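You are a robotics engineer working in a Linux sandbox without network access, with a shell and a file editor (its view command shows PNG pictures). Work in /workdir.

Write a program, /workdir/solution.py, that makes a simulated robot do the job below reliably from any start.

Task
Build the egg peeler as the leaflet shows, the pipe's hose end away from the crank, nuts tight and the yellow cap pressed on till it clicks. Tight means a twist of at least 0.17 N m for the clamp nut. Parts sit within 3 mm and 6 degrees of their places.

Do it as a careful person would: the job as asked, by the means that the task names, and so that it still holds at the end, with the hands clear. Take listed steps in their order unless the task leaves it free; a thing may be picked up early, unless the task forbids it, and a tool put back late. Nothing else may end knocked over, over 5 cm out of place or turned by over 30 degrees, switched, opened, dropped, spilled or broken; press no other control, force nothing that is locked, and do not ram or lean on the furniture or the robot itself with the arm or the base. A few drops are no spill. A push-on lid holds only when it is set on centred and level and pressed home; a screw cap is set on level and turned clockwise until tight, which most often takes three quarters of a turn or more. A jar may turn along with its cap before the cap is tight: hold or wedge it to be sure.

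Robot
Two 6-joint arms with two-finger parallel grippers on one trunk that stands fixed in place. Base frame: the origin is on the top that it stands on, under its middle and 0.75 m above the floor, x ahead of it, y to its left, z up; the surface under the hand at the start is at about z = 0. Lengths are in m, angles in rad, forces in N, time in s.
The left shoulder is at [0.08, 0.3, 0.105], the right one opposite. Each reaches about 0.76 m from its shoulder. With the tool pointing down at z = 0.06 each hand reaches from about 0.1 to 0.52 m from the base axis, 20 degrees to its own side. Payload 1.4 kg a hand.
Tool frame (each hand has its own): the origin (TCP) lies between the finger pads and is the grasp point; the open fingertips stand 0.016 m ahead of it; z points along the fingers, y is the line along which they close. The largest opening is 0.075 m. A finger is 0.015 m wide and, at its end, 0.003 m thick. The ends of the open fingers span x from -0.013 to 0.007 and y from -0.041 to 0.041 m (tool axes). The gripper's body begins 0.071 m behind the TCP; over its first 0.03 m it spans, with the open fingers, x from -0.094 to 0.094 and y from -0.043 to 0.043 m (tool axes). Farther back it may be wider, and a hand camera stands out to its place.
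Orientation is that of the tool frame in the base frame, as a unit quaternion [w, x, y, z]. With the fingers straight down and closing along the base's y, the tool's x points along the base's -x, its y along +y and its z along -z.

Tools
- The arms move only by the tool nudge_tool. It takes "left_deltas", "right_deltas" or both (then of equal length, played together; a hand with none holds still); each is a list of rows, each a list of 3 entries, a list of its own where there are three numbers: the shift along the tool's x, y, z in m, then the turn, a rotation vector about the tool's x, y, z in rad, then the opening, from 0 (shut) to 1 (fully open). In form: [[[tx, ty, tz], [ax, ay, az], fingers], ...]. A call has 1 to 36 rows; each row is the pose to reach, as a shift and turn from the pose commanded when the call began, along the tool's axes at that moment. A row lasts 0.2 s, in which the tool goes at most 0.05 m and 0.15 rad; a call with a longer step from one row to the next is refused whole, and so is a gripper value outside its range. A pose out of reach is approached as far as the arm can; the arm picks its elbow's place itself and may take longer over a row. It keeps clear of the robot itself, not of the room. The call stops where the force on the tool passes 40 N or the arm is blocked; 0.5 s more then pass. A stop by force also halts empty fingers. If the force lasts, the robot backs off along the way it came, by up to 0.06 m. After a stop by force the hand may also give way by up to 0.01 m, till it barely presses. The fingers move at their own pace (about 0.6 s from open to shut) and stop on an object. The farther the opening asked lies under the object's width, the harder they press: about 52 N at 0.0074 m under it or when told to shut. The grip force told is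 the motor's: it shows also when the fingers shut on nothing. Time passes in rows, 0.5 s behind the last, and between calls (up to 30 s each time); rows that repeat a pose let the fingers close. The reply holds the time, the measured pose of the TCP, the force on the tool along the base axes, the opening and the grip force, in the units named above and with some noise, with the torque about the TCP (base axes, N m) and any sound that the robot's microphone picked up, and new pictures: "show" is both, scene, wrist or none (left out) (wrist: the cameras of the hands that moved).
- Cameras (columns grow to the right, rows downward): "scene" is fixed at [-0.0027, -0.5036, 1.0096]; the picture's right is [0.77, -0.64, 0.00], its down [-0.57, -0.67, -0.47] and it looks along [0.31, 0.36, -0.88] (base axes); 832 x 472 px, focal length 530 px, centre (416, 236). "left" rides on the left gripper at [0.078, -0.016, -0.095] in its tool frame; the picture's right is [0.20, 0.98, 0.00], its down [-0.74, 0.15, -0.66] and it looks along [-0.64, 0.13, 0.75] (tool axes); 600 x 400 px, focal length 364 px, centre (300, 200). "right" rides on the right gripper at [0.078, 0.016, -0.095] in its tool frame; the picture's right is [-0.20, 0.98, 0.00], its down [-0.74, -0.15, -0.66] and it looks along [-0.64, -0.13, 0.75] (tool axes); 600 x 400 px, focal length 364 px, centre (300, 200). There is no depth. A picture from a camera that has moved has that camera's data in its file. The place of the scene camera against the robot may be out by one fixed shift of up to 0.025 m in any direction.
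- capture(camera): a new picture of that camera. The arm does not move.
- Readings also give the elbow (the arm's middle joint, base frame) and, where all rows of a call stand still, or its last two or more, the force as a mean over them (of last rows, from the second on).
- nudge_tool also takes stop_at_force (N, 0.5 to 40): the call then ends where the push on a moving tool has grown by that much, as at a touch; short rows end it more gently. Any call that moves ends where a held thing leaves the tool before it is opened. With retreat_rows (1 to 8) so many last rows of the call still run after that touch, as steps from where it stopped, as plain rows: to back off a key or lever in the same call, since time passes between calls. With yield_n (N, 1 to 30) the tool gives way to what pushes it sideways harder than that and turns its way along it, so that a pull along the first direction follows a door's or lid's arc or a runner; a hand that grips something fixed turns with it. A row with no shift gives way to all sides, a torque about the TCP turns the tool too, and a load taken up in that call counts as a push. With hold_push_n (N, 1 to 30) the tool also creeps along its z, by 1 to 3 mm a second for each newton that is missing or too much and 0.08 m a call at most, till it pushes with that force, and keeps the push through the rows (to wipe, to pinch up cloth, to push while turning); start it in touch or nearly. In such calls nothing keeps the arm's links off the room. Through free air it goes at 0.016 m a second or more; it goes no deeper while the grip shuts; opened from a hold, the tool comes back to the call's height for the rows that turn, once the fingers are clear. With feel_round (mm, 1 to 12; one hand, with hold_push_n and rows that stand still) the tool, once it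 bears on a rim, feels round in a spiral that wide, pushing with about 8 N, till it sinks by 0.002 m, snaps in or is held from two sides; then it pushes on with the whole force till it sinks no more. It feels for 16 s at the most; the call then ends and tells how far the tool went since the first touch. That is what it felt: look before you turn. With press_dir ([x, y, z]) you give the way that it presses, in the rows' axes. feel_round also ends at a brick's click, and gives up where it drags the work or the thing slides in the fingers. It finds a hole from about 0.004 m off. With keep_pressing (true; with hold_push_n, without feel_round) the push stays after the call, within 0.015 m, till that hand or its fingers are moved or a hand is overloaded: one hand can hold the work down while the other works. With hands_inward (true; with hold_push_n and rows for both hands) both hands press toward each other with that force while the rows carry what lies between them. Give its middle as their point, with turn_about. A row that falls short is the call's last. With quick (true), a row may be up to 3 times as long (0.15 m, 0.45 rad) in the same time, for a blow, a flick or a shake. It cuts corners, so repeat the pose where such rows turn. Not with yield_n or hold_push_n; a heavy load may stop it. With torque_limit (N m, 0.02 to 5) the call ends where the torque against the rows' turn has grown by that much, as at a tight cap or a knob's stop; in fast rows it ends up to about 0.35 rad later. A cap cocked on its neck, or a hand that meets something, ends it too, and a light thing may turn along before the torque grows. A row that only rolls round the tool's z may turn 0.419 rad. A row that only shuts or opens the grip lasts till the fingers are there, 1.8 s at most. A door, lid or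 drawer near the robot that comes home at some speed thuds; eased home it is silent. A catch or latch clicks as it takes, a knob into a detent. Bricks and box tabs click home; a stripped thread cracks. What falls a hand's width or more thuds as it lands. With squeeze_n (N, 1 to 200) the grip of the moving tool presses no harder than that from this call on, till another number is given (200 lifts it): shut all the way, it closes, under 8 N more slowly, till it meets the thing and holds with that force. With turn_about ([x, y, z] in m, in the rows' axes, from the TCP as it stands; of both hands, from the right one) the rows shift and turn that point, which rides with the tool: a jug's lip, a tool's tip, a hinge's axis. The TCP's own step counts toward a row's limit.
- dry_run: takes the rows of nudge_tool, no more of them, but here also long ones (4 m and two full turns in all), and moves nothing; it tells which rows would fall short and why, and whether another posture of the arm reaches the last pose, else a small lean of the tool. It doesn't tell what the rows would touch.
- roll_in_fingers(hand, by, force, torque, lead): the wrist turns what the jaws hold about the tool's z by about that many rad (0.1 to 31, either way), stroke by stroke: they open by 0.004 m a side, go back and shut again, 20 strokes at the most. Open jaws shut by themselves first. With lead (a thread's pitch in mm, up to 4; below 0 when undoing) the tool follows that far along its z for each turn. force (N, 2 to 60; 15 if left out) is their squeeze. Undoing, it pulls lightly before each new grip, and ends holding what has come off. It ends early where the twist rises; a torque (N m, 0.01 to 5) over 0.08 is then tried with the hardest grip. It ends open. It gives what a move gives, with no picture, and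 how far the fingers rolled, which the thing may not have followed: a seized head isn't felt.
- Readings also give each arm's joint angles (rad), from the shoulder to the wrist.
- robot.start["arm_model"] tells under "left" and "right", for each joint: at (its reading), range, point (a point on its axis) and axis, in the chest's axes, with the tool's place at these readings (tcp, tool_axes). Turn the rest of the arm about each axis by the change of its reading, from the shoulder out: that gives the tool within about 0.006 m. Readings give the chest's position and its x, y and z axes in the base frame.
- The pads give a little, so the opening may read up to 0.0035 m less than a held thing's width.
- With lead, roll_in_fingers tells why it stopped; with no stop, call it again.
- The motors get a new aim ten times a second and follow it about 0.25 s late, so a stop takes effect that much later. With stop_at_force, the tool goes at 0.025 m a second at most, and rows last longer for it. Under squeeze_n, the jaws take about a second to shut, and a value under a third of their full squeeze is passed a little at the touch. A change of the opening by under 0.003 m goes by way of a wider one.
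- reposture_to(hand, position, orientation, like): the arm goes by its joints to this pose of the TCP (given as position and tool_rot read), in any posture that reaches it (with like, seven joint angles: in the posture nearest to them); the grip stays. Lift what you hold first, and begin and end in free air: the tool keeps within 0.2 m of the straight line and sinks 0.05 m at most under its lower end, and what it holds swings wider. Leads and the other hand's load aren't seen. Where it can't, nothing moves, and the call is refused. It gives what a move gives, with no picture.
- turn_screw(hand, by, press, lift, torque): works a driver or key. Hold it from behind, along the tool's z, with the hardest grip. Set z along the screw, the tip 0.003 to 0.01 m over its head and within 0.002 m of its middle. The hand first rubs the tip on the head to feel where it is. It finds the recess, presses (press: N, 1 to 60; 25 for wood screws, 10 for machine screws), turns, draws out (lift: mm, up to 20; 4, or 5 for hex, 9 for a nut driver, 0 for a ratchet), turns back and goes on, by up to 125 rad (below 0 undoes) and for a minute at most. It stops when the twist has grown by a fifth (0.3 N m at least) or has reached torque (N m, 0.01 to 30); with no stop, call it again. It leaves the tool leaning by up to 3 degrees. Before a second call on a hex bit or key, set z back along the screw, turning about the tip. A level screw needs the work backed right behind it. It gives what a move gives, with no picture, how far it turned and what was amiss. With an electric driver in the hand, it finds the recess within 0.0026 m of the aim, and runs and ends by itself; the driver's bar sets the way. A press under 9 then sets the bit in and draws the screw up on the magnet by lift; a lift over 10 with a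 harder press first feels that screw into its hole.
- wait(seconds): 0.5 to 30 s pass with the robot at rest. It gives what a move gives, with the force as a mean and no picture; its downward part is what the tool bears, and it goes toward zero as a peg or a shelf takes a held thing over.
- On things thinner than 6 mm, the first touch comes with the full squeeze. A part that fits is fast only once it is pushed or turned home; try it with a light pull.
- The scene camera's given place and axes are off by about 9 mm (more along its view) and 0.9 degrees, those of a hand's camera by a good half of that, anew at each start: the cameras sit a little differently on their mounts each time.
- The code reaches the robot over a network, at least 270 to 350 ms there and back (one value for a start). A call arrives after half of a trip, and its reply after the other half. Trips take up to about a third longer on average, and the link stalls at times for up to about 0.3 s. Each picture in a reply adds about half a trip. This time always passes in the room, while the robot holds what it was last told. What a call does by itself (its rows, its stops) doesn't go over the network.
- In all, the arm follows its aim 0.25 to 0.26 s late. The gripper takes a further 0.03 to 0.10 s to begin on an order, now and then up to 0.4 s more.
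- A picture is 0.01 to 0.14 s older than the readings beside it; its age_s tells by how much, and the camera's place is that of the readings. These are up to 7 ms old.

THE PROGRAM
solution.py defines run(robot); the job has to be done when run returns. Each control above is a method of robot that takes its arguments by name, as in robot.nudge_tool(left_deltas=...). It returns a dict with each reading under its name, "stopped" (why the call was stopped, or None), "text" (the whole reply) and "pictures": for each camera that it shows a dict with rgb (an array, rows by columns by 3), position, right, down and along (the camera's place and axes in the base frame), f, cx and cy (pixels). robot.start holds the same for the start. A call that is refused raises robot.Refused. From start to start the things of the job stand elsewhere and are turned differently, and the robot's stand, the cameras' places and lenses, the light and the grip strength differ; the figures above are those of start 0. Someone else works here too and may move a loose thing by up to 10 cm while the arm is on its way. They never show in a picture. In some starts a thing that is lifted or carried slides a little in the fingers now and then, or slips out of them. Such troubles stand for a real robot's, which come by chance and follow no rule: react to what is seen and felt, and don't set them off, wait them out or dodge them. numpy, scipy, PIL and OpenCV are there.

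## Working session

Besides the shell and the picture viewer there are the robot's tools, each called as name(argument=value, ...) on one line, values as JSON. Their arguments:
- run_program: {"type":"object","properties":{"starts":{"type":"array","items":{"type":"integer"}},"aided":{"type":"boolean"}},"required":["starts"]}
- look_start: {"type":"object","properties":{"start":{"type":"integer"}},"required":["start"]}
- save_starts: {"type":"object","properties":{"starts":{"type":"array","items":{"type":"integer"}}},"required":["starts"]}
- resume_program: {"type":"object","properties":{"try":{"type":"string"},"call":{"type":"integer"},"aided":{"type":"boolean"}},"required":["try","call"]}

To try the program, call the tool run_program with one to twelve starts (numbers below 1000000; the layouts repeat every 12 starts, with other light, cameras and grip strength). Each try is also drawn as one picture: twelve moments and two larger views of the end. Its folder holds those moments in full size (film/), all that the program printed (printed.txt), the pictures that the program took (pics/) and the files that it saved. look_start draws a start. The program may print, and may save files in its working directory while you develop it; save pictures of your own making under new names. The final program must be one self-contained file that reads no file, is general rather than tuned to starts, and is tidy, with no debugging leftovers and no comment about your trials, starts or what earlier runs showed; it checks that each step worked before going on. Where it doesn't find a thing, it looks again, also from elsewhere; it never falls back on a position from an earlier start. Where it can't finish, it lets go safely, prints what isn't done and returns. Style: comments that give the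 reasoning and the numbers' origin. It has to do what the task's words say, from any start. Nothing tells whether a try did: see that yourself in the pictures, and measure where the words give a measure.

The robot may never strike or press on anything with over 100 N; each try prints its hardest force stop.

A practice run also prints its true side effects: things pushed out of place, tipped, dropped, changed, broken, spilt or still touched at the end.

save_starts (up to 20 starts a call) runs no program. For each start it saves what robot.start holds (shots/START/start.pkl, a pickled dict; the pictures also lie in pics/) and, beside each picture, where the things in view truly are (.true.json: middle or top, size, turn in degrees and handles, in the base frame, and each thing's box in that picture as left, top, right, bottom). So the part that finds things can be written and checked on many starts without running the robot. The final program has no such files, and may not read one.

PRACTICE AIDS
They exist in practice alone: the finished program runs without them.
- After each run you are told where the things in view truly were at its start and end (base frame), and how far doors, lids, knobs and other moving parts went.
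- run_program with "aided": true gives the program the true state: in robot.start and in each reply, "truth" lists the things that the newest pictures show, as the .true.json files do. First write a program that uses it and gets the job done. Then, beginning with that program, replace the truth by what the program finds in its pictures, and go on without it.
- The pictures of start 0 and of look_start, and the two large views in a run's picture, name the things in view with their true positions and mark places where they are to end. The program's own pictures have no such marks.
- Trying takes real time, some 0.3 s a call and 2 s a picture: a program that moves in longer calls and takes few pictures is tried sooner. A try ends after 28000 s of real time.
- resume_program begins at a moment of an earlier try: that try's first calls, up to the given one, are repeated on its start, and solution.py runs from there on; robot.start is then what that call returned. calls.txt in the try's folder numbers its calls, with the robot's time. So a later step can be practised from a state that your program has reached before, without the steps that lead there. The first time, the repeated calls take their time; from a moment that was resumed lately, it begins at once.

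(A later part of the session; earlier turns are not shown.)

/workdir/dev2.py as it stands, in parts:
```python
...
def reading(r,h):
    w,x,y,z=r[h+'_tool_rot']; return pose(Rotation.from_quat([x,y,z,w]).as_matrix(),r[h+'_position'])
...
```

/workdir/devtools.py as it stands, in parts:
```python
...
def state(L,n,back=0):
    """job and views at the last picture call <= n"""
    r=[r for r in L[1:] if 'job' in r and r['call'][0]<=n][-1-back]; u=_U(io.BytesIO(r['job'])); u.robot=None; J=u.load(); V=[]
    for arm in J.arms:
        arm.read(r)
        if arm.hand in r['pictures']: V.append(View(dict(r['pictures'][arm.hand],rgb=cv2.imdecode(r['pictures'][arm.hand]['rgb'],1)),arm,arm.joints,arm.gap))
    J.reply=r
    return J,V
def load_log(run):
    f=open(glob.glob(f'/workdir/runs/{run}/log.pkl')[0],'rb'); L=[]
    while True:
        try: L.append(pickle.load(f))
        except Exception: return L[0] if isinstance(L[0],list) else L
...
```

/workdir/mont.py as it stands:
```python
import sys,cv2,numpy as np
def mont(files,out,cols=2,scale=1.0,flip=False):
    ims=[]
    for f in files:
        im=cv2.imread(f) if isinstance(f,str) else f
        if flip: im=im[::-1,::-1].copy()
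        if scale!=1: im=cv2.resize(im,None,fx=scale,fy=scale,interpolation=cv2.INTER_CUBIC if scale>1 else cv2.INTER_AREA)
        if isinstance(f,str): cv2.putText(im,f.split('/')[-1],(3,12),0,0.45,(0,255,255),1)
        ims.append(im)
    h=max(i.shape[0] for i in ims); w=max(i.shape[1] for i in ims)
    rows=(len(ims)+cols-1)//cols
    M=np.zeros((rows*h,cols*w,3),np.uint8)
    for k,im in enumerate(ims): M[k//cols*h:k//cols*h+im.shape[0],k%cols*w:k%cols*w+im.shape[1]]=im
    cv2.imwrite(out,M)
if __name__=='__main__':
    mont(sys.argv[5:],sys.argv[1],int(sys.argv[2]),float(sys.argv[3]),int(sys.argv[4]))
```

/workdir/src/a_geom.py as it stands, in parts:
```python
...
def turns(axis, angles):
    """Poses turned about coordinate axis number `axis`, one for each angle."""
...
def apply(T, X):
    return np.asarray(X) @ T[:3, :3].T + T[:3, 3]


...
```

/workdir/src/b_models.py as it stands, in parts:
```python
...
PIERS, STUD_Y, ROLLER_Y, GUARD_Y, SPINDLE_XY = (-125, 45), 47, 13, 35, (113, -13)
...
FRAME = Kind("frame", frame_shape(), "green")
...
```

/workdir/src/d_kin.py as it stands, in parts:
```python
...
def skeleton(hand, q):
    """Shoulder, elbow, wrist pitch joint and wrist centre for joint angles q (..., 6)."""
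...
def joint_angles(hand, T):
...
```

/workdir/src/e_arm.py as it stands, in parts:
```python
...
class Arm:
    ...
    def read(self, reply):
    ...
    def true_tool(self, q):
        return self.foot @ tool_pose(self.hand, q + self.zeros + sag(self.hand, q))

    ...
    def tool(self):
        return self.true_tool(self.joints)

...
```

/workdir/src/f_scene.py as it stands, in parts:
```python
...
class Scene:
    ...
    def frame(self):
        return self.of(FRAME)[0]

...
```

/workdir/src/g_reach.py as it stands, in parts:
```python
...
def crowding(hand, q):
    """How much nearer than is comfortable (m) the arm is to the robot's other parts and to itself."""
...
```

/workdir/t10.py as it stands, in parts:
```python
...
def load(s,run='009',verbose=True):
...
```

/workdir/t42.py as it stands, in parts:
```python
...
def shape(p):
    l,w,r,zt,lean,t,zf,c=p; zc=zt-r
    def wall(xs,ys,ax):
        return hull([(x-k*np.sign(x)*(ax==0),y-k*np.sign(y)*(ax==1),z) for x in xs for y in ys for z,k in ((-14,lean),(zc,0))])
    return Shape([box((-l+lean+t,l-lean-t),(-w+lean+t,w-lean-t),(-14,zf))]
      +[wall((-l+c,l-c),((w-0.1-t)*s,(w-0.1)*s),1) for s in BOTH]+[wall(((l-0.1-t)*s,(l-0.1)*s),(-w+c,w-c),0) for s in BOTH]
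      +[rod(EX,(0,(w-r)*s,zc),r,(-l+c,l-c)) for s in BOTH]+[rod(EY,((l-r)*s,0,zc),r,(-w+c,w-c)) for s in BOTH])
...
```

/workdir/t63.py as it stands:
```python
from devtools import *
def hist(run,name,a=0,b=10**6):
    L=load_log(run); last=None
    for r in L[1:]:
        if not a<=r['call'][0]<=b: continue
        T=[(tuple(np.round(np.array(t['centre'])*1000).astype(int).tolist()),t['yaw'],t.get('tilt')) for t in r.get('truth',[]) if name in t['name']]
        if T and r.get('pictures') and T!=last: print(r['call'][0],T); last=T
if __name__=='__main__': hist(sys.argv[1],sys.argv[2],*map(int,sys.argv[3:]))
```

View /workdir/runs/034_start12/film.png

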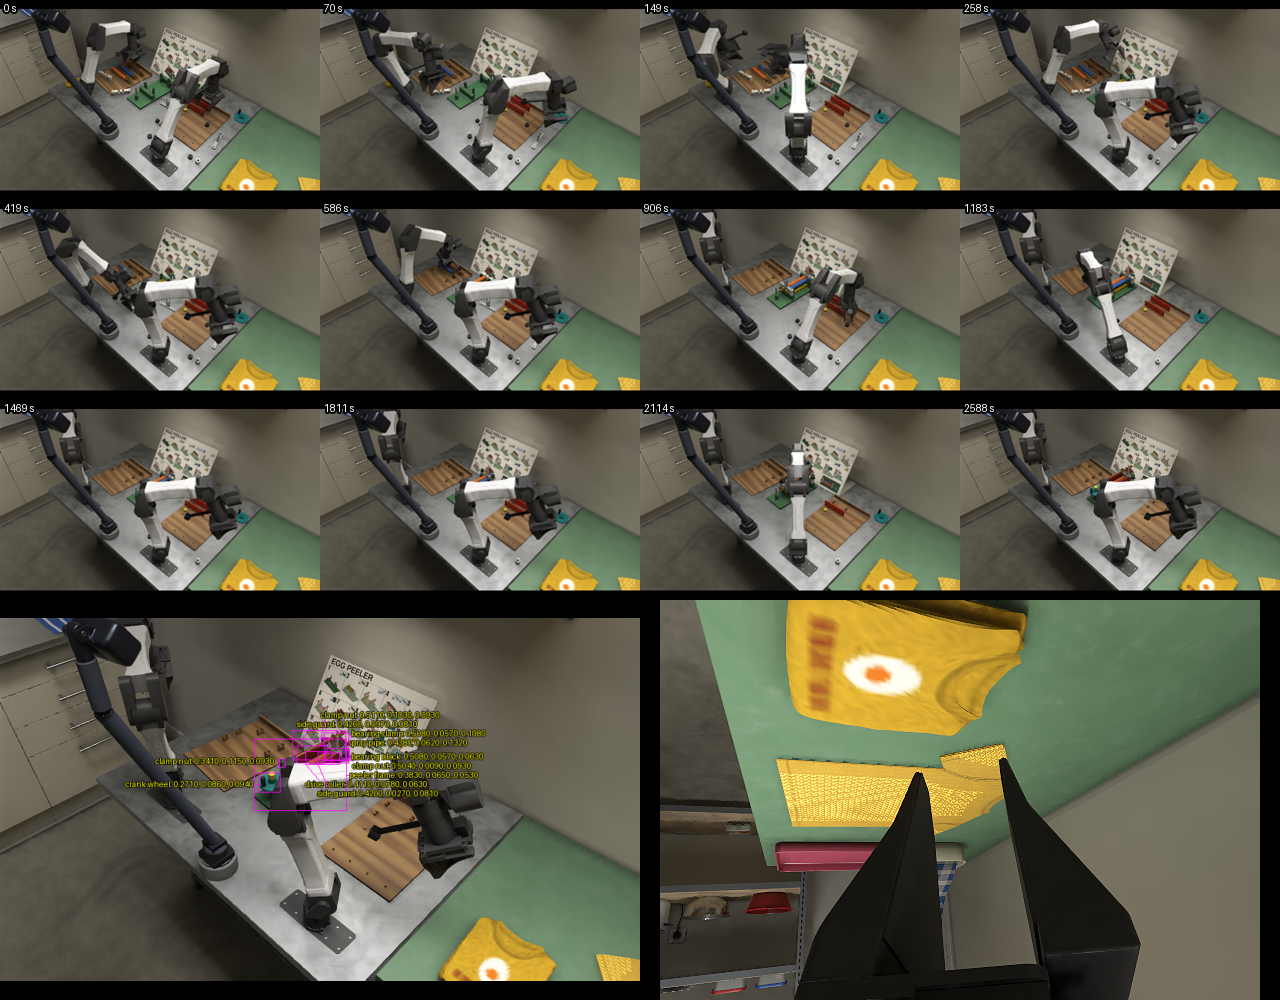

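```bash
cd /workdir; cat p.sh; ./p.sh 034_start12 20 50 | cut -c1-200; echo; ./p.sh 034_start12 275 305 | cut -c1-220; echo; ./p.sh 034_start12 518 565 | cut -c1-220
```

```text
#!/bin/bash
awk -v a=$2 -v b=$3 '$1>=a && $1<=b' /workdir/runs/$1/notes.txt | cut -c1-${4:-150}; echo
22 80 SURVEYED [('frame', 382, 65, 0.0), ('leaflet', 552, 42, np.float64(0.58)), ('tray', 380, -269, np.float64(0.77)), ('tray', 362, 334, np.float64(
28 134  study shell pan ['l', 'l'] 0.78 [3.6 0.9 -0.1 6.1 0.2 -0.1] [290, 261]
28 134 TROUBLE no hand can take the shell pan
41 191  study shell pan ['l', 'l'] 0.64 [1.6 -0.4 -2.2 -0.2 -0.0 -0.0] [287, 259]
43 196  see shell pan left 0.62 0.63 [-0.3 -0.4 -0.8 -0.0 0.0 -0.1] [1.1 -0.7 -0.0]
43 196 PICK shell pan left 0.40 [115.6 476.6 12.2] [2.7 0.0 8.6] [1.5 -0.9 -9.8] False
46 201  see shell pan left 0.63 0.72 [0.0 0.0 0.8 -0.1 0.0 -0.0] [1.0 -0.6 -0.0]
49 206  gap 53.40 54.00 off [-0.8 -0.5 -0.8 -0.1 0.1 -0.1]


275 714  see bearing clamp right 0.63 0.39 [0.5 -1.7 -1.4 0.0 0.0 0.0] [0.0 0.0 0.0]
275 714 PICK bearing clamp right 2.62 [360.5 -89.3 21.1] [0.0 -4.3 5.0] [-0.8 7.6 -6.4] False
279 720  see bearing clamp right 0.64 0.55 [0.4 0.8 -0.4 0.0 -0.0 -0.1] [0.0 0.0 0.0]
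283 727  gap 7.40 7.70 off [-0.1 -0.0 0.4 -0.1 0.2 -0.1]
287 735   load 0.54 0.65 [-2.0 -0.3 -0.3 0.0 0.4 0.0] [0.0 0.0 0.0]
290 740   frame 0.57 0.63 [-0.0 -0.3 1.0 0.3 0.1 -0.3]
293 745   load 0.56 0.65 [-0.3 0.0 0.4 -0.2 -0.0 -0.1] [0.0 0.0 0.0]
293 745   frame 0.54 0.16 [-0.6 0.3 0.2 0.2 0.1 -0.0]
297 751    settle [-0.1 0.4 4.1 0.3 -0.3 -0.0] [5.3 7.8 8.8 8.3 -7.0 -7.2] [0.0 0.4 0.1] [-0.1 -0.2 -0.2] 
297 751 TROUBLE the hand does not get where it should
300 756   load 0.58 0.65 [-0.1 -0.1 0.2 0.1 0.0 0.0] [0.0 0.0 0.0]
303 762   load 0.57 0.65 [-0.0 0.1 -0.1 -0.1 -0.1 -0.1] [0.0 0.0 0.0]
305 765   load 0.57 0.65 [0.0 0.0 -0.1 -0.0 -0.0 -0.0] [0.0 0.0 0.0]


523 1404  study clamp nut ['r', 'r'] 0.64 [-0.1 0.2 -0.3 0.9 0.1 0.2] [274, 272]
525 1409  see clamp nut right 0.73 0.66 [0.8 -1.1 0.0 -0.0 -0.0 -0.0] [0.0 0.0 0.0]
525 1409   face 0.79 0.18 0.60
525 1409 PICK clamp nut right 3.04 [233.4 -127.7 11.9] [7.1 -0.0 8.6] [-0.7 6.5 -7.6] False
528 1414  see clamp nut right 0.62 1.00 [-0.0 -0.2 0.2 -0.0 -0.0 -0.0] [0.0 0.0 0.0]
528 1414   face 0.92 0.83 0.62
528 1414 TROUBLE the clamp nut has moved
533 1434  study clamp nut ['r', 'r'] 0.71 [-0.3 0.8 0.4 0.3 0.0 0.1] [303, 257]
535 1442  see clamp nut right 0.88 1.00 [-0.9 -0.5 1.6 -0.0 -0.0 -0.0] [0.0 0.0 0.0]
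535 1442   face -0.04 0.84 0.42
535 1442 PICK clamp nut right 3.64 [232.2 -127.6 14.0] [9.7 0.0 5.5] [0.7 -6.2 -7.8] False
538 1447  see clamp nut right 0.77 1.00 [0.3 0.8 0.3 -0.0 -0.0 -0.0] [0.0 0.0 0.0]
538 1447   face 0.01 0.84 0.06
544 1456    settle [-0.0 -1.4 -16.1 -1.2 0.5 0.1] [11.4 5.7 17.1 13.8 3.2 -4.3] [-0.8 -3.5 5.0] [-1.5 1.0 0.0] 
544 1456 TROUBLE the hand does not get where it should
552 1482  study clamp nut ['l', 'l'] 0.69 [-0.3 0.8 -1.2 1.4 1.1 -0.0] [425, 502]
555 1490  see clamp nut left 0.78 1.00 [-1.3 1.0 1.4 0.0 -0.0 -0.0] [0.0 0.0 0.0]
555 1490   face 0.98 0.09 0.47
555 1490 PICK clamp nut left 3.93 [128.6 -169.3 7.4] [1.6 0.9 11.0] [-3.0 -1.7 -9.4] False
559 1497  see clamp nut left 0.78 1.00 [0.1 -0.3 0.8 0.0 -0.0 -0.0] [0.0 0.0 0.0]
559 1497   face 0.96 0.08 0.66
563 1503  gap 20.40 22.80 off [0.6 -0.3 -0.8 -0.1 0.0 0.0]
```

```bash
cd /workdir; python t63.py 034_start12 "clamp nut" 515 556 | cut -c1-200; cat t91.py; python show.py -s 1.0 -c 2 034_start12:525 528 535 538
```

```text
516 [((341, 115, 93), -8.0, 0), ((335, 21, 93), -19.0, 0), ((232, -126, 11), -174.0, 90)]
from devtools import *
run=sys.argv[1]; L=load_log(run); hand=sys.argv[2]; a,b=map(int,sys.argv[3:5])
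J,_=state(L,a); arm=[x for x in J.arms if x.hand==hand][0]; F=J.scene.frame.pose
for r in L[1:]:
    if a<=r['call'][0]<=b and 't' in r:
        arm.read(r); P=inv(F)@arm.tool; A=inv(F)@arm.true_tool(joint_angles(hand,r['aims'][hand]))
        print(r['call'][0],r['call'][1][:5],[v[0] for k,v in r['call'][2].items() if 'deltas' in k],'prev aim',(A[:3,3]/MM).round(1),'tcp',(P[:3,3]/MM).round(1),'z',P[:3,2].round(2),'y',P[:3,1].round(2),'gap %.1f'%(arm.gap/MM),'F',np.round(arm.force@F[:3,:3],1),(r.get('stopped') or '')[:50])
```

View /workdir/v/a.png

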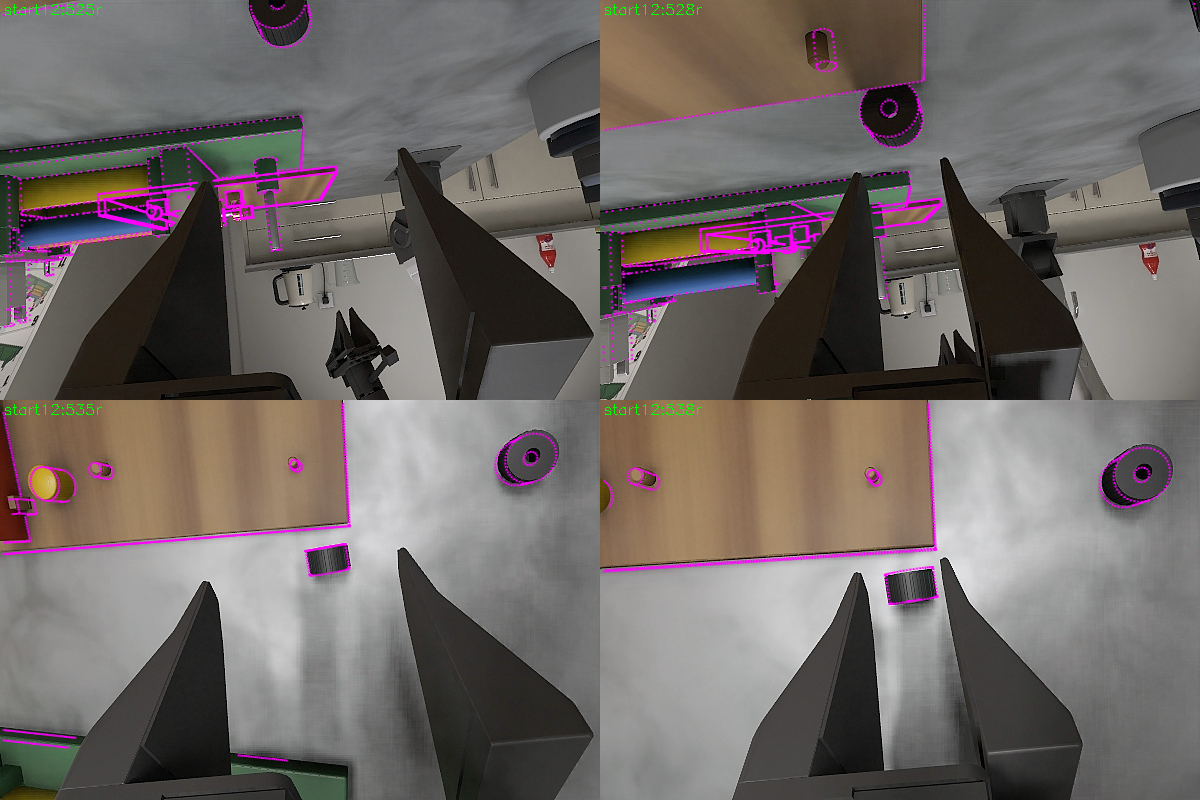

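```bash
cd /workdir; cat t90.py; cat t63.py; python t91.py 034_start12 right 290 298 | cut -c1-200; cat > t97.py <<'EOF'
from devtools import *
run=sys.argv[1]; L=load_log(run); hand=sys.argv[2]; a,b=map(int,sys.argv[3:5])
J,_=state(L,a); arm=[x for x in J.arms if x.hand==hand][0]
for r in L[1:]:
    if a<=r['call'][0]<=b and 't' in r:
        arm.read(r); P=arm.tool; A=arm.true_tool(joint_angles(hand,r['aims'][hand]))
        print(r['call'][0],r['call'][1][:5],[v[0] for k,v in r['call'][2].items() if 'deltas' in k],'prev aim',(A[:3,3]/MM).round(1),'tcp',(P[:3,3]/MM).round(1),'z',P[:3,2].round(2),'y',P[:3,1].round(2),'gap %.1f'%(arm.gap/MM),'F',np.round(arm.force,1),'crowd %.0f'%(crowding(hand,arm.joints)/MM),(r.get('stopped') or '')[:50],[str(r[k])[:150] for k in r if 'reach' in k])
EOF
python t97.py 034_start12 right 535 548 | cut -c1-330
```

```text
from devtools import *
run=sys.argv[1]; L=load_log(run); kind=KINDS[sys.argv[2]]; hand=sys.argv[3]; a,b=map(int,sys.argv[4:6])
J,_=state(L,b); arm=[x for x in J.arms if x.hand==hand][0]; th=min(J.scene.of(kind),key=lambda t:np.linalg.norm(t.place-arm.tool[:3,3]))
for r in L[1:]:
    if a<=r['call'][0]<=b+6 and 't' in r:
        arm.read(r); P=inv(th.pose)@arm.tool
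        print(r['call'][0],r['call'][1][:5],[v[0] for k,v in r['call'][2].items() if 'deltas' in k],'tcp',(P[:3,3]/MM).round(1),'tip',(apply(P,np.array([0,0,16*MM]))/MM).round(1),'y',P[:3,1].round(2),'gap %.1f'%(arm.gap/MM),'F',np.round(arm.force,0),'crowd %.0f'%(crowding(hand,arm.joints)/MM),(r.get('stopped') or '')[:50])
from devtools import *
def hist(run,name,a=0,b=10**6):
    L=load_log(run); last=None
    for r in L[1:]:
        if not a<=r['call'][0]<=b: continue
        T=[(tuple(np.round(np.array(t['centre'])*1000).astype(int).tolist()),t['yaw'],t.get('tilt')) for t in r.get('truth',[]) if name in t['name']]
        if T and r.get('pictures') and T!=last: print(r['call'][0],T); last=T
if __name__=='__main__': hist(sys.argv[1],sys.argv[2],*map(int,sys.argv[3:]))
290 nudge [1] prev aim [-30.3 113.2 174.5] tcp [-28.7 114.1 169.5] z [-0.02 -0.77 -0.64] y [ 1.   -0.01 -0.03] gap 7.3 F [ 0.5 -0.5 -1.2] 
291 nudge [10] prev aim [-30.3 113.2 174.5] tcp [-123.2    9.8  128.5] z [ 0.   -0.77 -0.64] y [ 1.   -0.01  0.01] gap 7.3 F [ 2.7  2.  -1.9] 
292 repos [] prev aim [-124.9    7.1  129.3] tcp [-124.2    9.1  127.4] z [ 0.   -0.77 -0.64] y [ 1.   -0.01  0.01] gap 7.3 F [ 0.9  0.9 -1.1] 
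293 nudge [1] prev aim [-124.9    7.1  129.3] tcp [-124.     8.8  127.2] z [ 0.   -0.77 -0.64] y [ 1.   -0.01  0.01] gap 7.3 F [ 1.3  1.  -1.8] 
294 nudge [3] prev aim [-124.9    7.1  129.3] tcp [-124.8    7.5  121.8] z [ 0.   -0.77 -0.64] y [ 1.   -0.01  0.01] gap 7.3 F [ 2.9  1.2 -0.8] 
295 nudge [3] prev aim [-125.1    6.9  128.4] tcp [-124.9    7.8  122.3] z [ 0.   -0.77 -0.64] y [ 1.   -0.01  0.01] gap 7.3 F [-1.5 -0.4 -0.6] 
296 nudge [3] prev aim [-124.8    7.4  130.6] tcp [-124.8    8.   123.1] z [ 0.   -0.77 -0.64] y [ 1.   -0.01  0.01] gap 7.3 F [-0.8  1.  -0.3] 
297 nudge [3] prev aim [-124.6    7.5  131.5] tcp [-124.8    8.   123.2] z [ 0.   -0.77 -0.64] y [ 1.   -0.01  0.01] gap 7.3 F [ 0.  -0.4  0.1] 
298 nudge [3] prev aim [-124.5    7.5  131.5] tcp [-125.2    7.9  122.4] z [ 0.   -0.77 -0.64] y [ 1.   -0.01  0.01] gap 7.3 F [-0.1  0.6 -0.8] 
535 nudge [1] prev aim [ 233.6 -117.9   91.9] tcp [ 233.6 -118.5   92.1] z [ 0.11 -0.51 -0.85] y [-0.99 -0.1  -0.07] gap 74.8 F [ 0.4 -0.5 -1. ] crowd -73  []
536 nudge [1] prev aim [ 233.6 -117.9   91.9] tcp [ 233.7 -118.4   92.2] z [ 0.12 -0.51 -0.85] y [-0.99 -0.1  -0.07] gap 31.2 F [-0.5 -0.7 -1. ] crowd -73  []
537 nudge [4] prev aim [ 233.6 -117.9   91.9] tcp [ 231.5 -122.6   54.1] z [ 0.06 -0.62 -0.78] y [-0.99 -0.11  0.  ] gap 31.2 F [ 0.7 -1.7  0.1] crowd -74  []
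538 nudge [1] prev aim [ 231.6 -122.3   53.9] tcp [ 231.5 -122.6   54.2] z [ 0.06 -0.62 -0.78] y [-0.99 -0.11  0.  ] gap 31.2 F [-0.1 -0.5 -0.2] crowd -74  []
539 nudge [3] prev aim [ 231.6 -122.3   53.9] tcp [ 232.  -121.5   50.4] z [ 0.06 -0.62 -0.78] y [-0.99 -0.11  0.  ] gap 31.2 F [-0.6 -0.5  0.6] crowd -75  []
540 nudge [5] prev aim [ 232.1 -121.4   49. ] tcp [ 232.  -120.4   42.5] z [ 0.07 -0.61 -0.79] y [-0.99 -0.11 -0.  ] gap 31.2 F [-0.7 -0.9  3.1] crowd -77  []
541 nudge [3] prev aim [ 231.9 -121.6   23.5] tcp [ 232.  -119.6   39.7] z [ 0.07 -0.6  -0.8 ] y [-0.99 -0.1  -0.01] gap 31.2 F [-0.6 -2.5  4.6] crowd -78  []
542 nudge [3] prev aim [ 231.7 -122.6   14.7] tcp [ 232.5 -119.9   38.9] z [ 0.08 -0.6  -0.8 ] y [-0.99 -0.11 -0.01] gap 31.2 F [-0.8 -1.9  4.6] crowd -79  []
543 nudge [3] prev aim [ 231.6 -123.5   11.7] tcp [ 232.  -120.1   40.4] z [ 0.07 -0.61 -0.79] y [-0.99 -0.11 -0.01] gap 31.2 F [-1.4 -3.3  5.9] crowd -78  []
544 nudge [3] prev aim [ 231.3 -123.7   10.6] tcp [ 232.  -120.1   40.3] z [ 0.07 -0.61 -0.79] y [-0.99 -0.11 -0.01] gap 31.2 F [-0.8 -3.5  5. ] crowd -78  []
545 nudge [6] prev aim [ 231.4 -123.8    9.4] tcp [ 232.3 -120.4   42.3] z [ 0.07 -0.61 -0.79] y [-0.99 -0.11 -0.01] gap 31.2 F [-0.1  0.5  0.8] crowd -78  []
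546 nudge [6] prev aim [ 232.  -120.1   40.3] tcp [ 232.1 -119.7   68.7] z [ 0.08 -0.59 -0.8 ] y [-0.99 -0.11 -0.02] gap 31.2 F [ 0.1  0.3 -1.4] crowd -73  []
547 nudge [33] prev aim [ 232.6 -119.4   71.2] tcp [ 199.3 -497.8  245.1] z [ 0.27 -0.38 -0.88] y [0.83 0.56 0.01] gap 31.2 F [ 0.1 -1.8  1.8] crowd -91  []
548 repos [] prev aim [ 198.6 -498.1  245.4] tcp [ 199.2 -497.7  245.2] z [ 0.27 -0.38 -0.88] y [0.83 0.56 0.01] gap 31.2 F [ 0.3 -1.3  1.7] crowd -91  []
```

```bash
cd /workdir; python - <<'EOF'
from devtools import *
L=load_log('034_start12')
for r in L[1:]:
    if r['call'][0] in (535,540,541,544): print(r['call'][:2], r['text'][:900] if r['call'][1]=='dry_run' else [l for l in r['text'].split('\n') if not l.startswith('left')]); print()
    if r['call'][0] in (540,541,544) : print(r['rows'])
EOF
```

```text
(535, 'nudge_tool') ['t: 1442.0', 'right_position: [0.2256, -0.1093, 0.0896]', 'right_tool_rot: [0.127, 0.705, -0.664, 0.213]', 'right_contact_force: [0.4, -0.5, -1.0]', 'right_mean force: [-0.33, -0.31, 0.03]', 'right_wrist_torque: [0.02, 0.0, 0.0]', 'right_finger_gap: 0.0748', 'right_gripper_force: 0.0', 'right_joint angles: [1.134, 0.398, 0.0, 1.674, 1.461, 1.89, -0.433]', 'right_elbow: [0.1087, -0.1898, 0.3466]', "right joints allow a turn about the tool's z of: [2.618, -1.571]", 'chest position: [-0.0001, -0.0, 0.105]', 'chest axes: [[1.0, 0.0, 0.0], [0.0, 1.0, 0.0], [0.0, 0.0, 1.0]]']

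(535, 'dry_run') every row is in reach

(540, 'nudge_tool') ['t: 1450.5', 'right_position: [0.2227, -0.1113, 0.0389]', 'right_tool_rot: [0.189, 0.704, -0.644, 0.233]', 'right_contact_force: [-0.7, -0.9, 3.1]', 'right_wrist_torque: [-0.12, 0.06, 0.03]', 'right_finger_gap: 0.0312', 'right_gripper_force: 0.2', 'right_joint angles: [1.141, 0.569, 0.0, 1.707, 1.393, 1.888, -0.431]', 'right_elbow: [0.1301, -0.1506, 0.3276]', "right joints allow a turn about the tool's z of: [2.618, -1.571]", 'the right forearm leant on something, up to 16 N', 'chest position: [-0.0001, -0.0, 0.105]', 'chest axes: [[1.0, 0.0, 0.0001], [0.0, 1.0, 0.0], [-0.0001, 0.0, 1.0]]']

{'right_deltas': [[[-0.0025837522052530593, 0.00021162602193364188, 0.003504344365438186], [1.180628583947436e-05, 0.00013690920741718944, -2.5596939889187807e-05], 0.42400000000000004], [[-0.007597486042521084, 0.0006147220439095824, 0.010284658237470004], [3.198806708973109e-05, 0.0004035202607905311, -7.554404518224139e-05], 0.42400000000000004], [[-0.012625366001134772, 0.0010079411415984951, 0.017055200417120817], [4.86456537541995e-05, 0.0006719708650518152, -0.00012595415440311544], 0.42400000000000004], [[-0.015226392167495564, 0.0012074155715506851, 0.020547324261054448], [5.589632044969927e-05, 0.0008112590992062968, -0.0001521484518887123], 0.42400000000000004], [[-0.015226392167495564, 0.0012074155715506851, 0.020547324261054448], [5.589632044969927e-05, 0.0008112590992062968, -0.0001521484518887123], 0.42400000000000004]]}
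(541, 'nudge_tool') ['t: 1451.9', 'right_position: [0.2227, -0.1103, 0.0362]', 'right_tool_rot: [0.183, 0.703, -0.647, 0.231]', 'right_contact_force: [-0.6, -2.5, 4.6]', 'right_wrist_torque: [-0.16, 0.09, 0.02]', 'right_finger_gap: 0.0312', 'right_gripper_force: 0.1', 'right_joint angles: [1.141, 0.567, 0.0, 1.716, 1.377, 1.888, -0.428]', 'right_elbow: [0.1283, -0.1543, 0.3289]', "right joints allow a turn about the tool's z of: [2.618, -1.571]", 'the right forearm leant on something, up to 19 N', 'chest position: [-0.0001, -0.0, 0.105]', 'chest axes: [[1.0, 0.0, 0.0001], [0.0, 1.0, 0.0001], [-0.0001, -0.0001, 1.0]]']

{'right_deltas': [[[-0.0021620236391590997, 0.0004073938600067939, 0.003857895579441342], [-0.0015401898992910563, 0.0026738921198984434, -0.0013628482543089021], 0.42400000000000004], [[-0.004503793164004011, 0.0006979827254705584, 0.0076202732125708605], [-0.003081804359410035, 0.005344105655228225, -0.00271950637959642], 0.42400000000000004], [[-0.004503793164004011, 0.0006979827254705584, 0.0076202732125708605], [-0.003081804359410035, 0.005344105655228225, -0.00271950637959642], 0.42400000000000004]]}
(544, 'nudge_tool') ['t: 1456.3', 'right_position: [0.2227, -0.1109, 0.0367]', 'right_tool_rot: [0.186, 0.704, -0.645, 0.232]', 'right_contact_force: [-0.8, -3.5, 5.0]', 'right_wrist_torque: [-0.15, 0.1, 0.0]', 'right_finger_gap: 0.0312', 'right_gripper_force: 0.0', 'right_joint angles: [1.141, 0.571, 0.0, 1.712, 1.382, 1.888, -0.431]', 'right_elbow: [0.1245, -0.1524, 0.3268]', "right joints allow a turn about the tool's z of: [2.618, -1.571]", 'the right forearm leant on something, up to 21 N', 'chest position: [-0.0001, -0.0, 0.105]', 'chest axes: [[1.0, 0.0, 0.0002], [0.0, 1.0, 0.0001], [-0.0002, -0.0001, 1.0]]']

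{'right_deltas': [[[-0.00026940304933835424, 4.3755513738641394e-05, 0.0005816573635648997], [0.00035096236824283, -0.0005560837292969711, 2.1564821437336722e-05], 0.42400000000000004], [[-0.0007162010652292244, -3.743980333792418e-05, 0.0010379894658495425], [0.0006859068989899412, -0.0010793410511445876, 4.948979991679292e-05], 0.42400000000000004], [[-0.0007162010652292244, -3.743980333792418e-05, 0.0010379894658495425], [0.0006859068989899412, -0.0010793410511445876, 4.948979991679292e-05], 0.42400000000000004]]}
```

```bash
cd /workdir; cat src/d_kin.py | sed -n 1,75p; python - <<'EOF'
from devtools import *
import re,collections
for d in sorted(glob.glob('runs/03[1-4]_start*')):
    try: L=load_log(d[5:])
    except Exception as e: print(d,e); continue
    C=collections.OrderedDict()
    for r in L[1:]:
        if r['call'][1]=='dry_run': continue
        for l in r['text'].split('\n'):
            if not re.match(r'(t:|left_|right_|chest|left joints|right joints|picture|pics|heard|stopped)',l): C.setdefault(re.sub(r'[-\d.]+','#',l)[:70],[]).append((r['call'][0],re.findall(r'[\d.]+',l)[:1]))
    print(d,{k:v[:6] for k,v in C.items() if 'lean' in k or 'struck' in k or 'touch' in k or 'hit' in k})
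    if d.endswith('034_start12'): print(list(C))
L=load_log('034_start12'); J,_=state(L,544); arm=J.arms[1]
r=[r for r in L[1:] if r['call'][0]==544][0]; arm.read(r); print(skeleton('right',arm.joints)/MM, [k for k in r])
EOF
```

```text
# ---------------------------------------------------------------- kinematics

# Link lengths and joint ranges as robot.start["arm_model"] gives them. The six joints are
# counted here as azimuth, shoulder, elbow, wrist pitch, wrist yaw and roll, with signs chosen
# so that both arms share one formula.
SIDE = {"left": 1, "right": -1}
BASE = {hand: np.array([0.06, 0.3 * side, 0.0]) for hand, side in SIDE.items()}
SHOULDER_OUT, SHOULDER_UP = 0.02, 0.1049
UPPER_ARM = 0.264
FOREARM, FOREARM_BEND = np.hypot(0.06, 0.245), -np.arctan2(0.06, 0.245)
WRIST_LINK = 0.074
WRIST_IN_TOOL = np.array([-0.044, 0.0, -0.1663])
JOINT_LOW = np.array([-2.58, -1.535, 0.035, -1.535, -1.535, -2.059])
JOINT_HIGH = np.array([2.58, 2.059, 3.054, 1.535, 1.535, 2.059])


def skeleton(hand, q):
    """Shoulder, elbow, wrist pitch joint and wrist centre for joint angles q (..., 6)."""
    slopes = np.cumsum(q[..., 1:4], axis=-1) + [0, FOREARM_BEND, 0]
    lengths = np.array([UPPER_ARM, FOREARM, WRIST_LINK])
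    none = np.zeros_like(slopes[..., :1])
    out = SHOULDER_OUT + np.cumsum(np.concatenate([none, lengths * np.sin(slopes)], -1), -1)
    up = SHOULDER_UP + np.cumsum(np.concatenate([none, lengths * np.cos(slopes)], -1), -1)
    return BASE[hand] + np.stack([out * np.cos(q[..., :1]), out * np.sin(q[..., :1]), up], -1)


def tool_pose(hand, q):
    T = (turns(2, q[..., 0]) @ turns(1, q[..., 1:4].sum(-1))
         @ turns(0, q[..., 4]) @ turns(2, q[..., 5]))
    T[..., :3, 3] = skeleton(hand, q)[..., 3, :] - T[..., :3, :3] @ WRIST_IN_TOOL
    return T


def bend_arm(azimuth, out, up, pitch, yaw, roll):
    """Joint angles that put the wrist centre so far out and up; NaN where it is too far."""
    out = out - SHOULDER_OUT - WRIST_LINK * np.sin(pitch)
    up = up - SHOULDER_UP - WRIST_LINK * np.cos(pitch)
    cosine = (out ** 2 + up ** 2 - UPPER_ARM ** 2 - FOREARM ** 2) / (2 * UPPER_ARM * FOREARM)
    bend = np.arccos(np.where(np.abs(cosine) < 1, cosine, np.nan))
    shoulder = np.arctan2(out, up) - np.arctan2(FOREARM * np.sin(bend),
                                                UPPER_ARM + FOREARM * np.cos(bend))
    elbow = bend - FOREARM_BEND
    return np.stack([azimuth, shoulder, elbow, pitch - shoulder - elbow, yaw, roll], -1)


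def joint_angles(hand, T):
    wrist = T[..., :3, 3] + T[..., :3, :3] @ WRIST_IN_TOOL - BASE[hand]
    azimuth = np.arctan2(wrist[..., 1], wrist[..., 0])
    R = turns(2, -azimuth) @ T
    return bend_arm(azimuth, np.hypot(wrist[..., 0], wrist[..., 1]), wrist[..., 2],
                    np.arctan2(R[..., 0, 2], R[..., 2, 2]) % (2 * np.pi),
                    -np.arcsin(np.clip(R[..., 1, 2], -1, 1)), np.arctan2(R[..., 1, 0], R[..., 1, 1]))


def joint_room(q):
    """How far the joint nearest to its limit is from it; below zero, out of reach."""
    return np.nan_to_num(np.minimum(q - JOINT_LOW, JOINT_HIGH - q).min(-1), nan=-1.0)


def ease(q):
    """How far (rad) a posture is from the joints' ends and from a straight elbow."""
    return np.minimum(joint_room(q), np.nan_to_num(q[..., 2] + FOREARM_BEND) - 0.3)


def camera_mount(hand):
    """The hand camera in the tool frame, as the robot's data sheet gives it."""
    s = -SIDE[hand]
    axes = [[-0.2030 * s, -0.7383, -0.6431], [0.9792, -0.1530 * s, -0.1335 * s], [0, -0.6569, 0.7540]]
    return pose(Rotation.from_matrix(axes).as_matrix(), (0.078, 0.016 * s, -0.095))
runs/031_start10 {}
runs/031_start16 {}
runs/031_start28 {}
runs/031_start4 {}
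runs/032_start28 {}
runs/032_start3 {}
runs/032_start5 {'the left upper arm leant on something, up to # N': [(104, ['4'])]}
runs/032_start8 {}
runs/033_start15 {}
runs/033_start20 {}
runs/033_start22 {}
runs/033_start23 {}
runs/034_start12 {'the right forearm leant on something, up to # N': [(540, ['16']), (541, ['19']), (542, ['20']), (543, ['22']), (544, ['21']), (545, ['20'])]}
['the right forearm leant on something, up to # N']
runs/034_start14 {}
runs/034_start27 {}
runs/034_start32 {}
[[  68.31 -281.81  104.9 ]
 [ 127.52 -152.28  327.19]
 [ 220.98   52.18  212.78]
 [ 205.62   18.58  148.66]] ['stopped', 'text', 't', 'left_position', 'left_tool_rot', 'left_contact_force', 'left_wrist_torque', 'left_finger_gap', 'left_gripper_force', 'left_joint angles', 'left_elbow', 'right_position', 'right_tool_rot', 'right_contact_force', 'right_wrist_torque', 'right_finger_gap', 'right_gripper_force', 'right_joint angles', 'right_elbow', "right joints allow a turn about the tool's z of", 'the right forearm leant on something, up to 21 N', 'chest position', 'chest axes', 'truth', 'pictures', 'call', 'aims', 'rows']
```

```bash
cd /workdir; python - <<'EOF'
from devtools import *
L=load_log('034_start12'); J,_=state(L,544); arm=J.arms[1]
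R={r['call'][0]:r for r in L[1:] if r['call'][1]!='dry_run'}
for n in (539,540,541,542,543,544):
    arm.read(R[n]); A=joint_angles('right',R[n+1]['aims']['right']); print(n,((A-arm.joints)*STIFFNESS).round(2))
S=skeleton('right',arm.joints+arm.zeros); print(S/MM, arm.zeros/DEG)
F=J.scene.frame.pose; print(apply(F,np.array([*SPINDLE_XY,100])*MM)/MM, apply(F,FRAME.shape.corners).min(0)/MM, apply(F,FRAME.shape.corners).max(0)/MM)
print(arm.tool.round(3))
print([ (t['name'],t['centre']) for t in R[535]['truth']])
EOF
ls runs/034_start12/film runs/034_start12/pics | head -30; sed -n '/^FRAME/,/^PAN/p' src/b_models.py
```

```text
539 [ 0.19  0.7  -0.12  0.01  0.04  0.03]
540 [ 0.15  3.89  1.66 -0.49  0.04  0.01]
541 [ 0.1   5.7   1.93 -0.56  0.04 -0.04]
542 [ 0.08  6.74  1.65 -0.53  0.02 -0.  ]
543 [ 0.07  6.96  2.06 -0.64  0.03 -0.01]
544 [ 0.06  7.06  2.26 -0.69  0.03 -0.02]
[[  68.31 -281.81  104.9 ]
 [ 127.53 -152.08  327.07]
 [ 220.78   52.21  212.2 ]
 [ 204.12   15.71  150.03]] [ 0.03  0.05  0.07  2.77 -0.5  -1.01]
[270.89  86.25 100.17] [229.84  -8.77   3.68] [536.68 139.52 105.61]
[[ 0.08 -0.99  0.07  0.23]
 [-0.79 -0.11 -0.61 -0.12]
 [ 0.61 -0.01 -0.79  0.04]
 [ 0.    0.    0.    1.  ]]
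[('peeler frame', [0.383, 0.065, 0.053]), ('shell pan', [0.423, 0.063, 0.03]), ('bearing block', [0.338, 0.069, 0.063]), ('bearing block', [0.508, 0.057, 0.063]), ('drive roller', [0.41, 0.077, 0.063]), ('idle roller', [0.417, 0.05, 0.063]), ('spray pipe', [0.463, 0.328, 0.028]), ('bearing clamp', [0.508, 0.056, 0.108]), ('side guard', [0.435, -0.22, 0.031]), ('bearing clamp', [0.337, 0.068, 0.108]), ('side guard', [0.49, -0.22, 0.031]), ('spacer', [0.176, -0.447, 0.013]), ('crank wheel', [0.583, -0.442, 0.02]), ('clamp nut', [0.341, 0.115, 0.093]), ('clamp nut', [0.335, 0.021, 0.093]), ('clamp nut', [0.232, -0.126, 0.011])]
runs/034_start12/film:
00_0s.png
01_70s.png
02_149s.png
03_258s.png
04_419s.png
05_586s.png
06_906s.png
07_1183s.png
08_1469s.png
09_1811s.png
10_2114s.png
11_2588s.png

runs/034_start12/pics:
000_left.json
000_left.png
000_right.json
000_right.png
000_scene.json
000_scene.png
002_left.json
002_left.png
002_right.json
002_right.png
006_left.json
006_left.png
006_right.json
006_right.png
010_left.json
FRAME = Kind("frame", frame_shape(), "green")
PAN = Kind("shell pan", pan_shape(), "yellow", 1, (EZ, -EZ, EY), flips=[EZ], weight=0.4)
```

```bash
cd /workdir; python - <<'EOF'
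from devtools import *
out=[]
for s in (0,3):
  st=pickle.load(open(f'shots/{s}/start.pkl','rb')); p=st['pictures']['scene']; im=cv2.resize(p['rgb'],None,fx=3,fy=3,interpolation=cv2.INTER_CUBIC)
  R=np.array([p['right'],p['down'],p['along']]); e=np.array(p['position'])
  def px(X):
    c=R@(X-e); return (int(3*(p['cx']+p['f']*c[0]/c[2])),int(3*(p['cy']+p['f']*c[1]/c[2])))
  for h in HANDS:
    a=Arm(h,st); S=skeleton(h,a.joints); q=a.joints
    for A,B in zip(S,S[1:]): cv2.line(im,px(A),px(B),(255,0,0),1)
    ax=(turns(2,q[0])@turns(1,q[1:4].sum()))[:3,0]
    for d in (-0.1,-0.05,0,0.05,0.1): cv2.circle(im,px(S[3]+d*ax),4,(0,255,0),1)
    cv2.line(im,px(S[3]),px(a.reading[:3,3]),(255,255,0),1)
    u,v=px(S[3]); out.append(im[max(v-220,0):max(v-220,0)+440,u-300:u+300].copy())
cv2.imwrite('v/a.png',np.vstack([np.hstack(out[:2]),np.hstack(out[2:])])[...,::-1])
EOF
```

```text
(no output)
```

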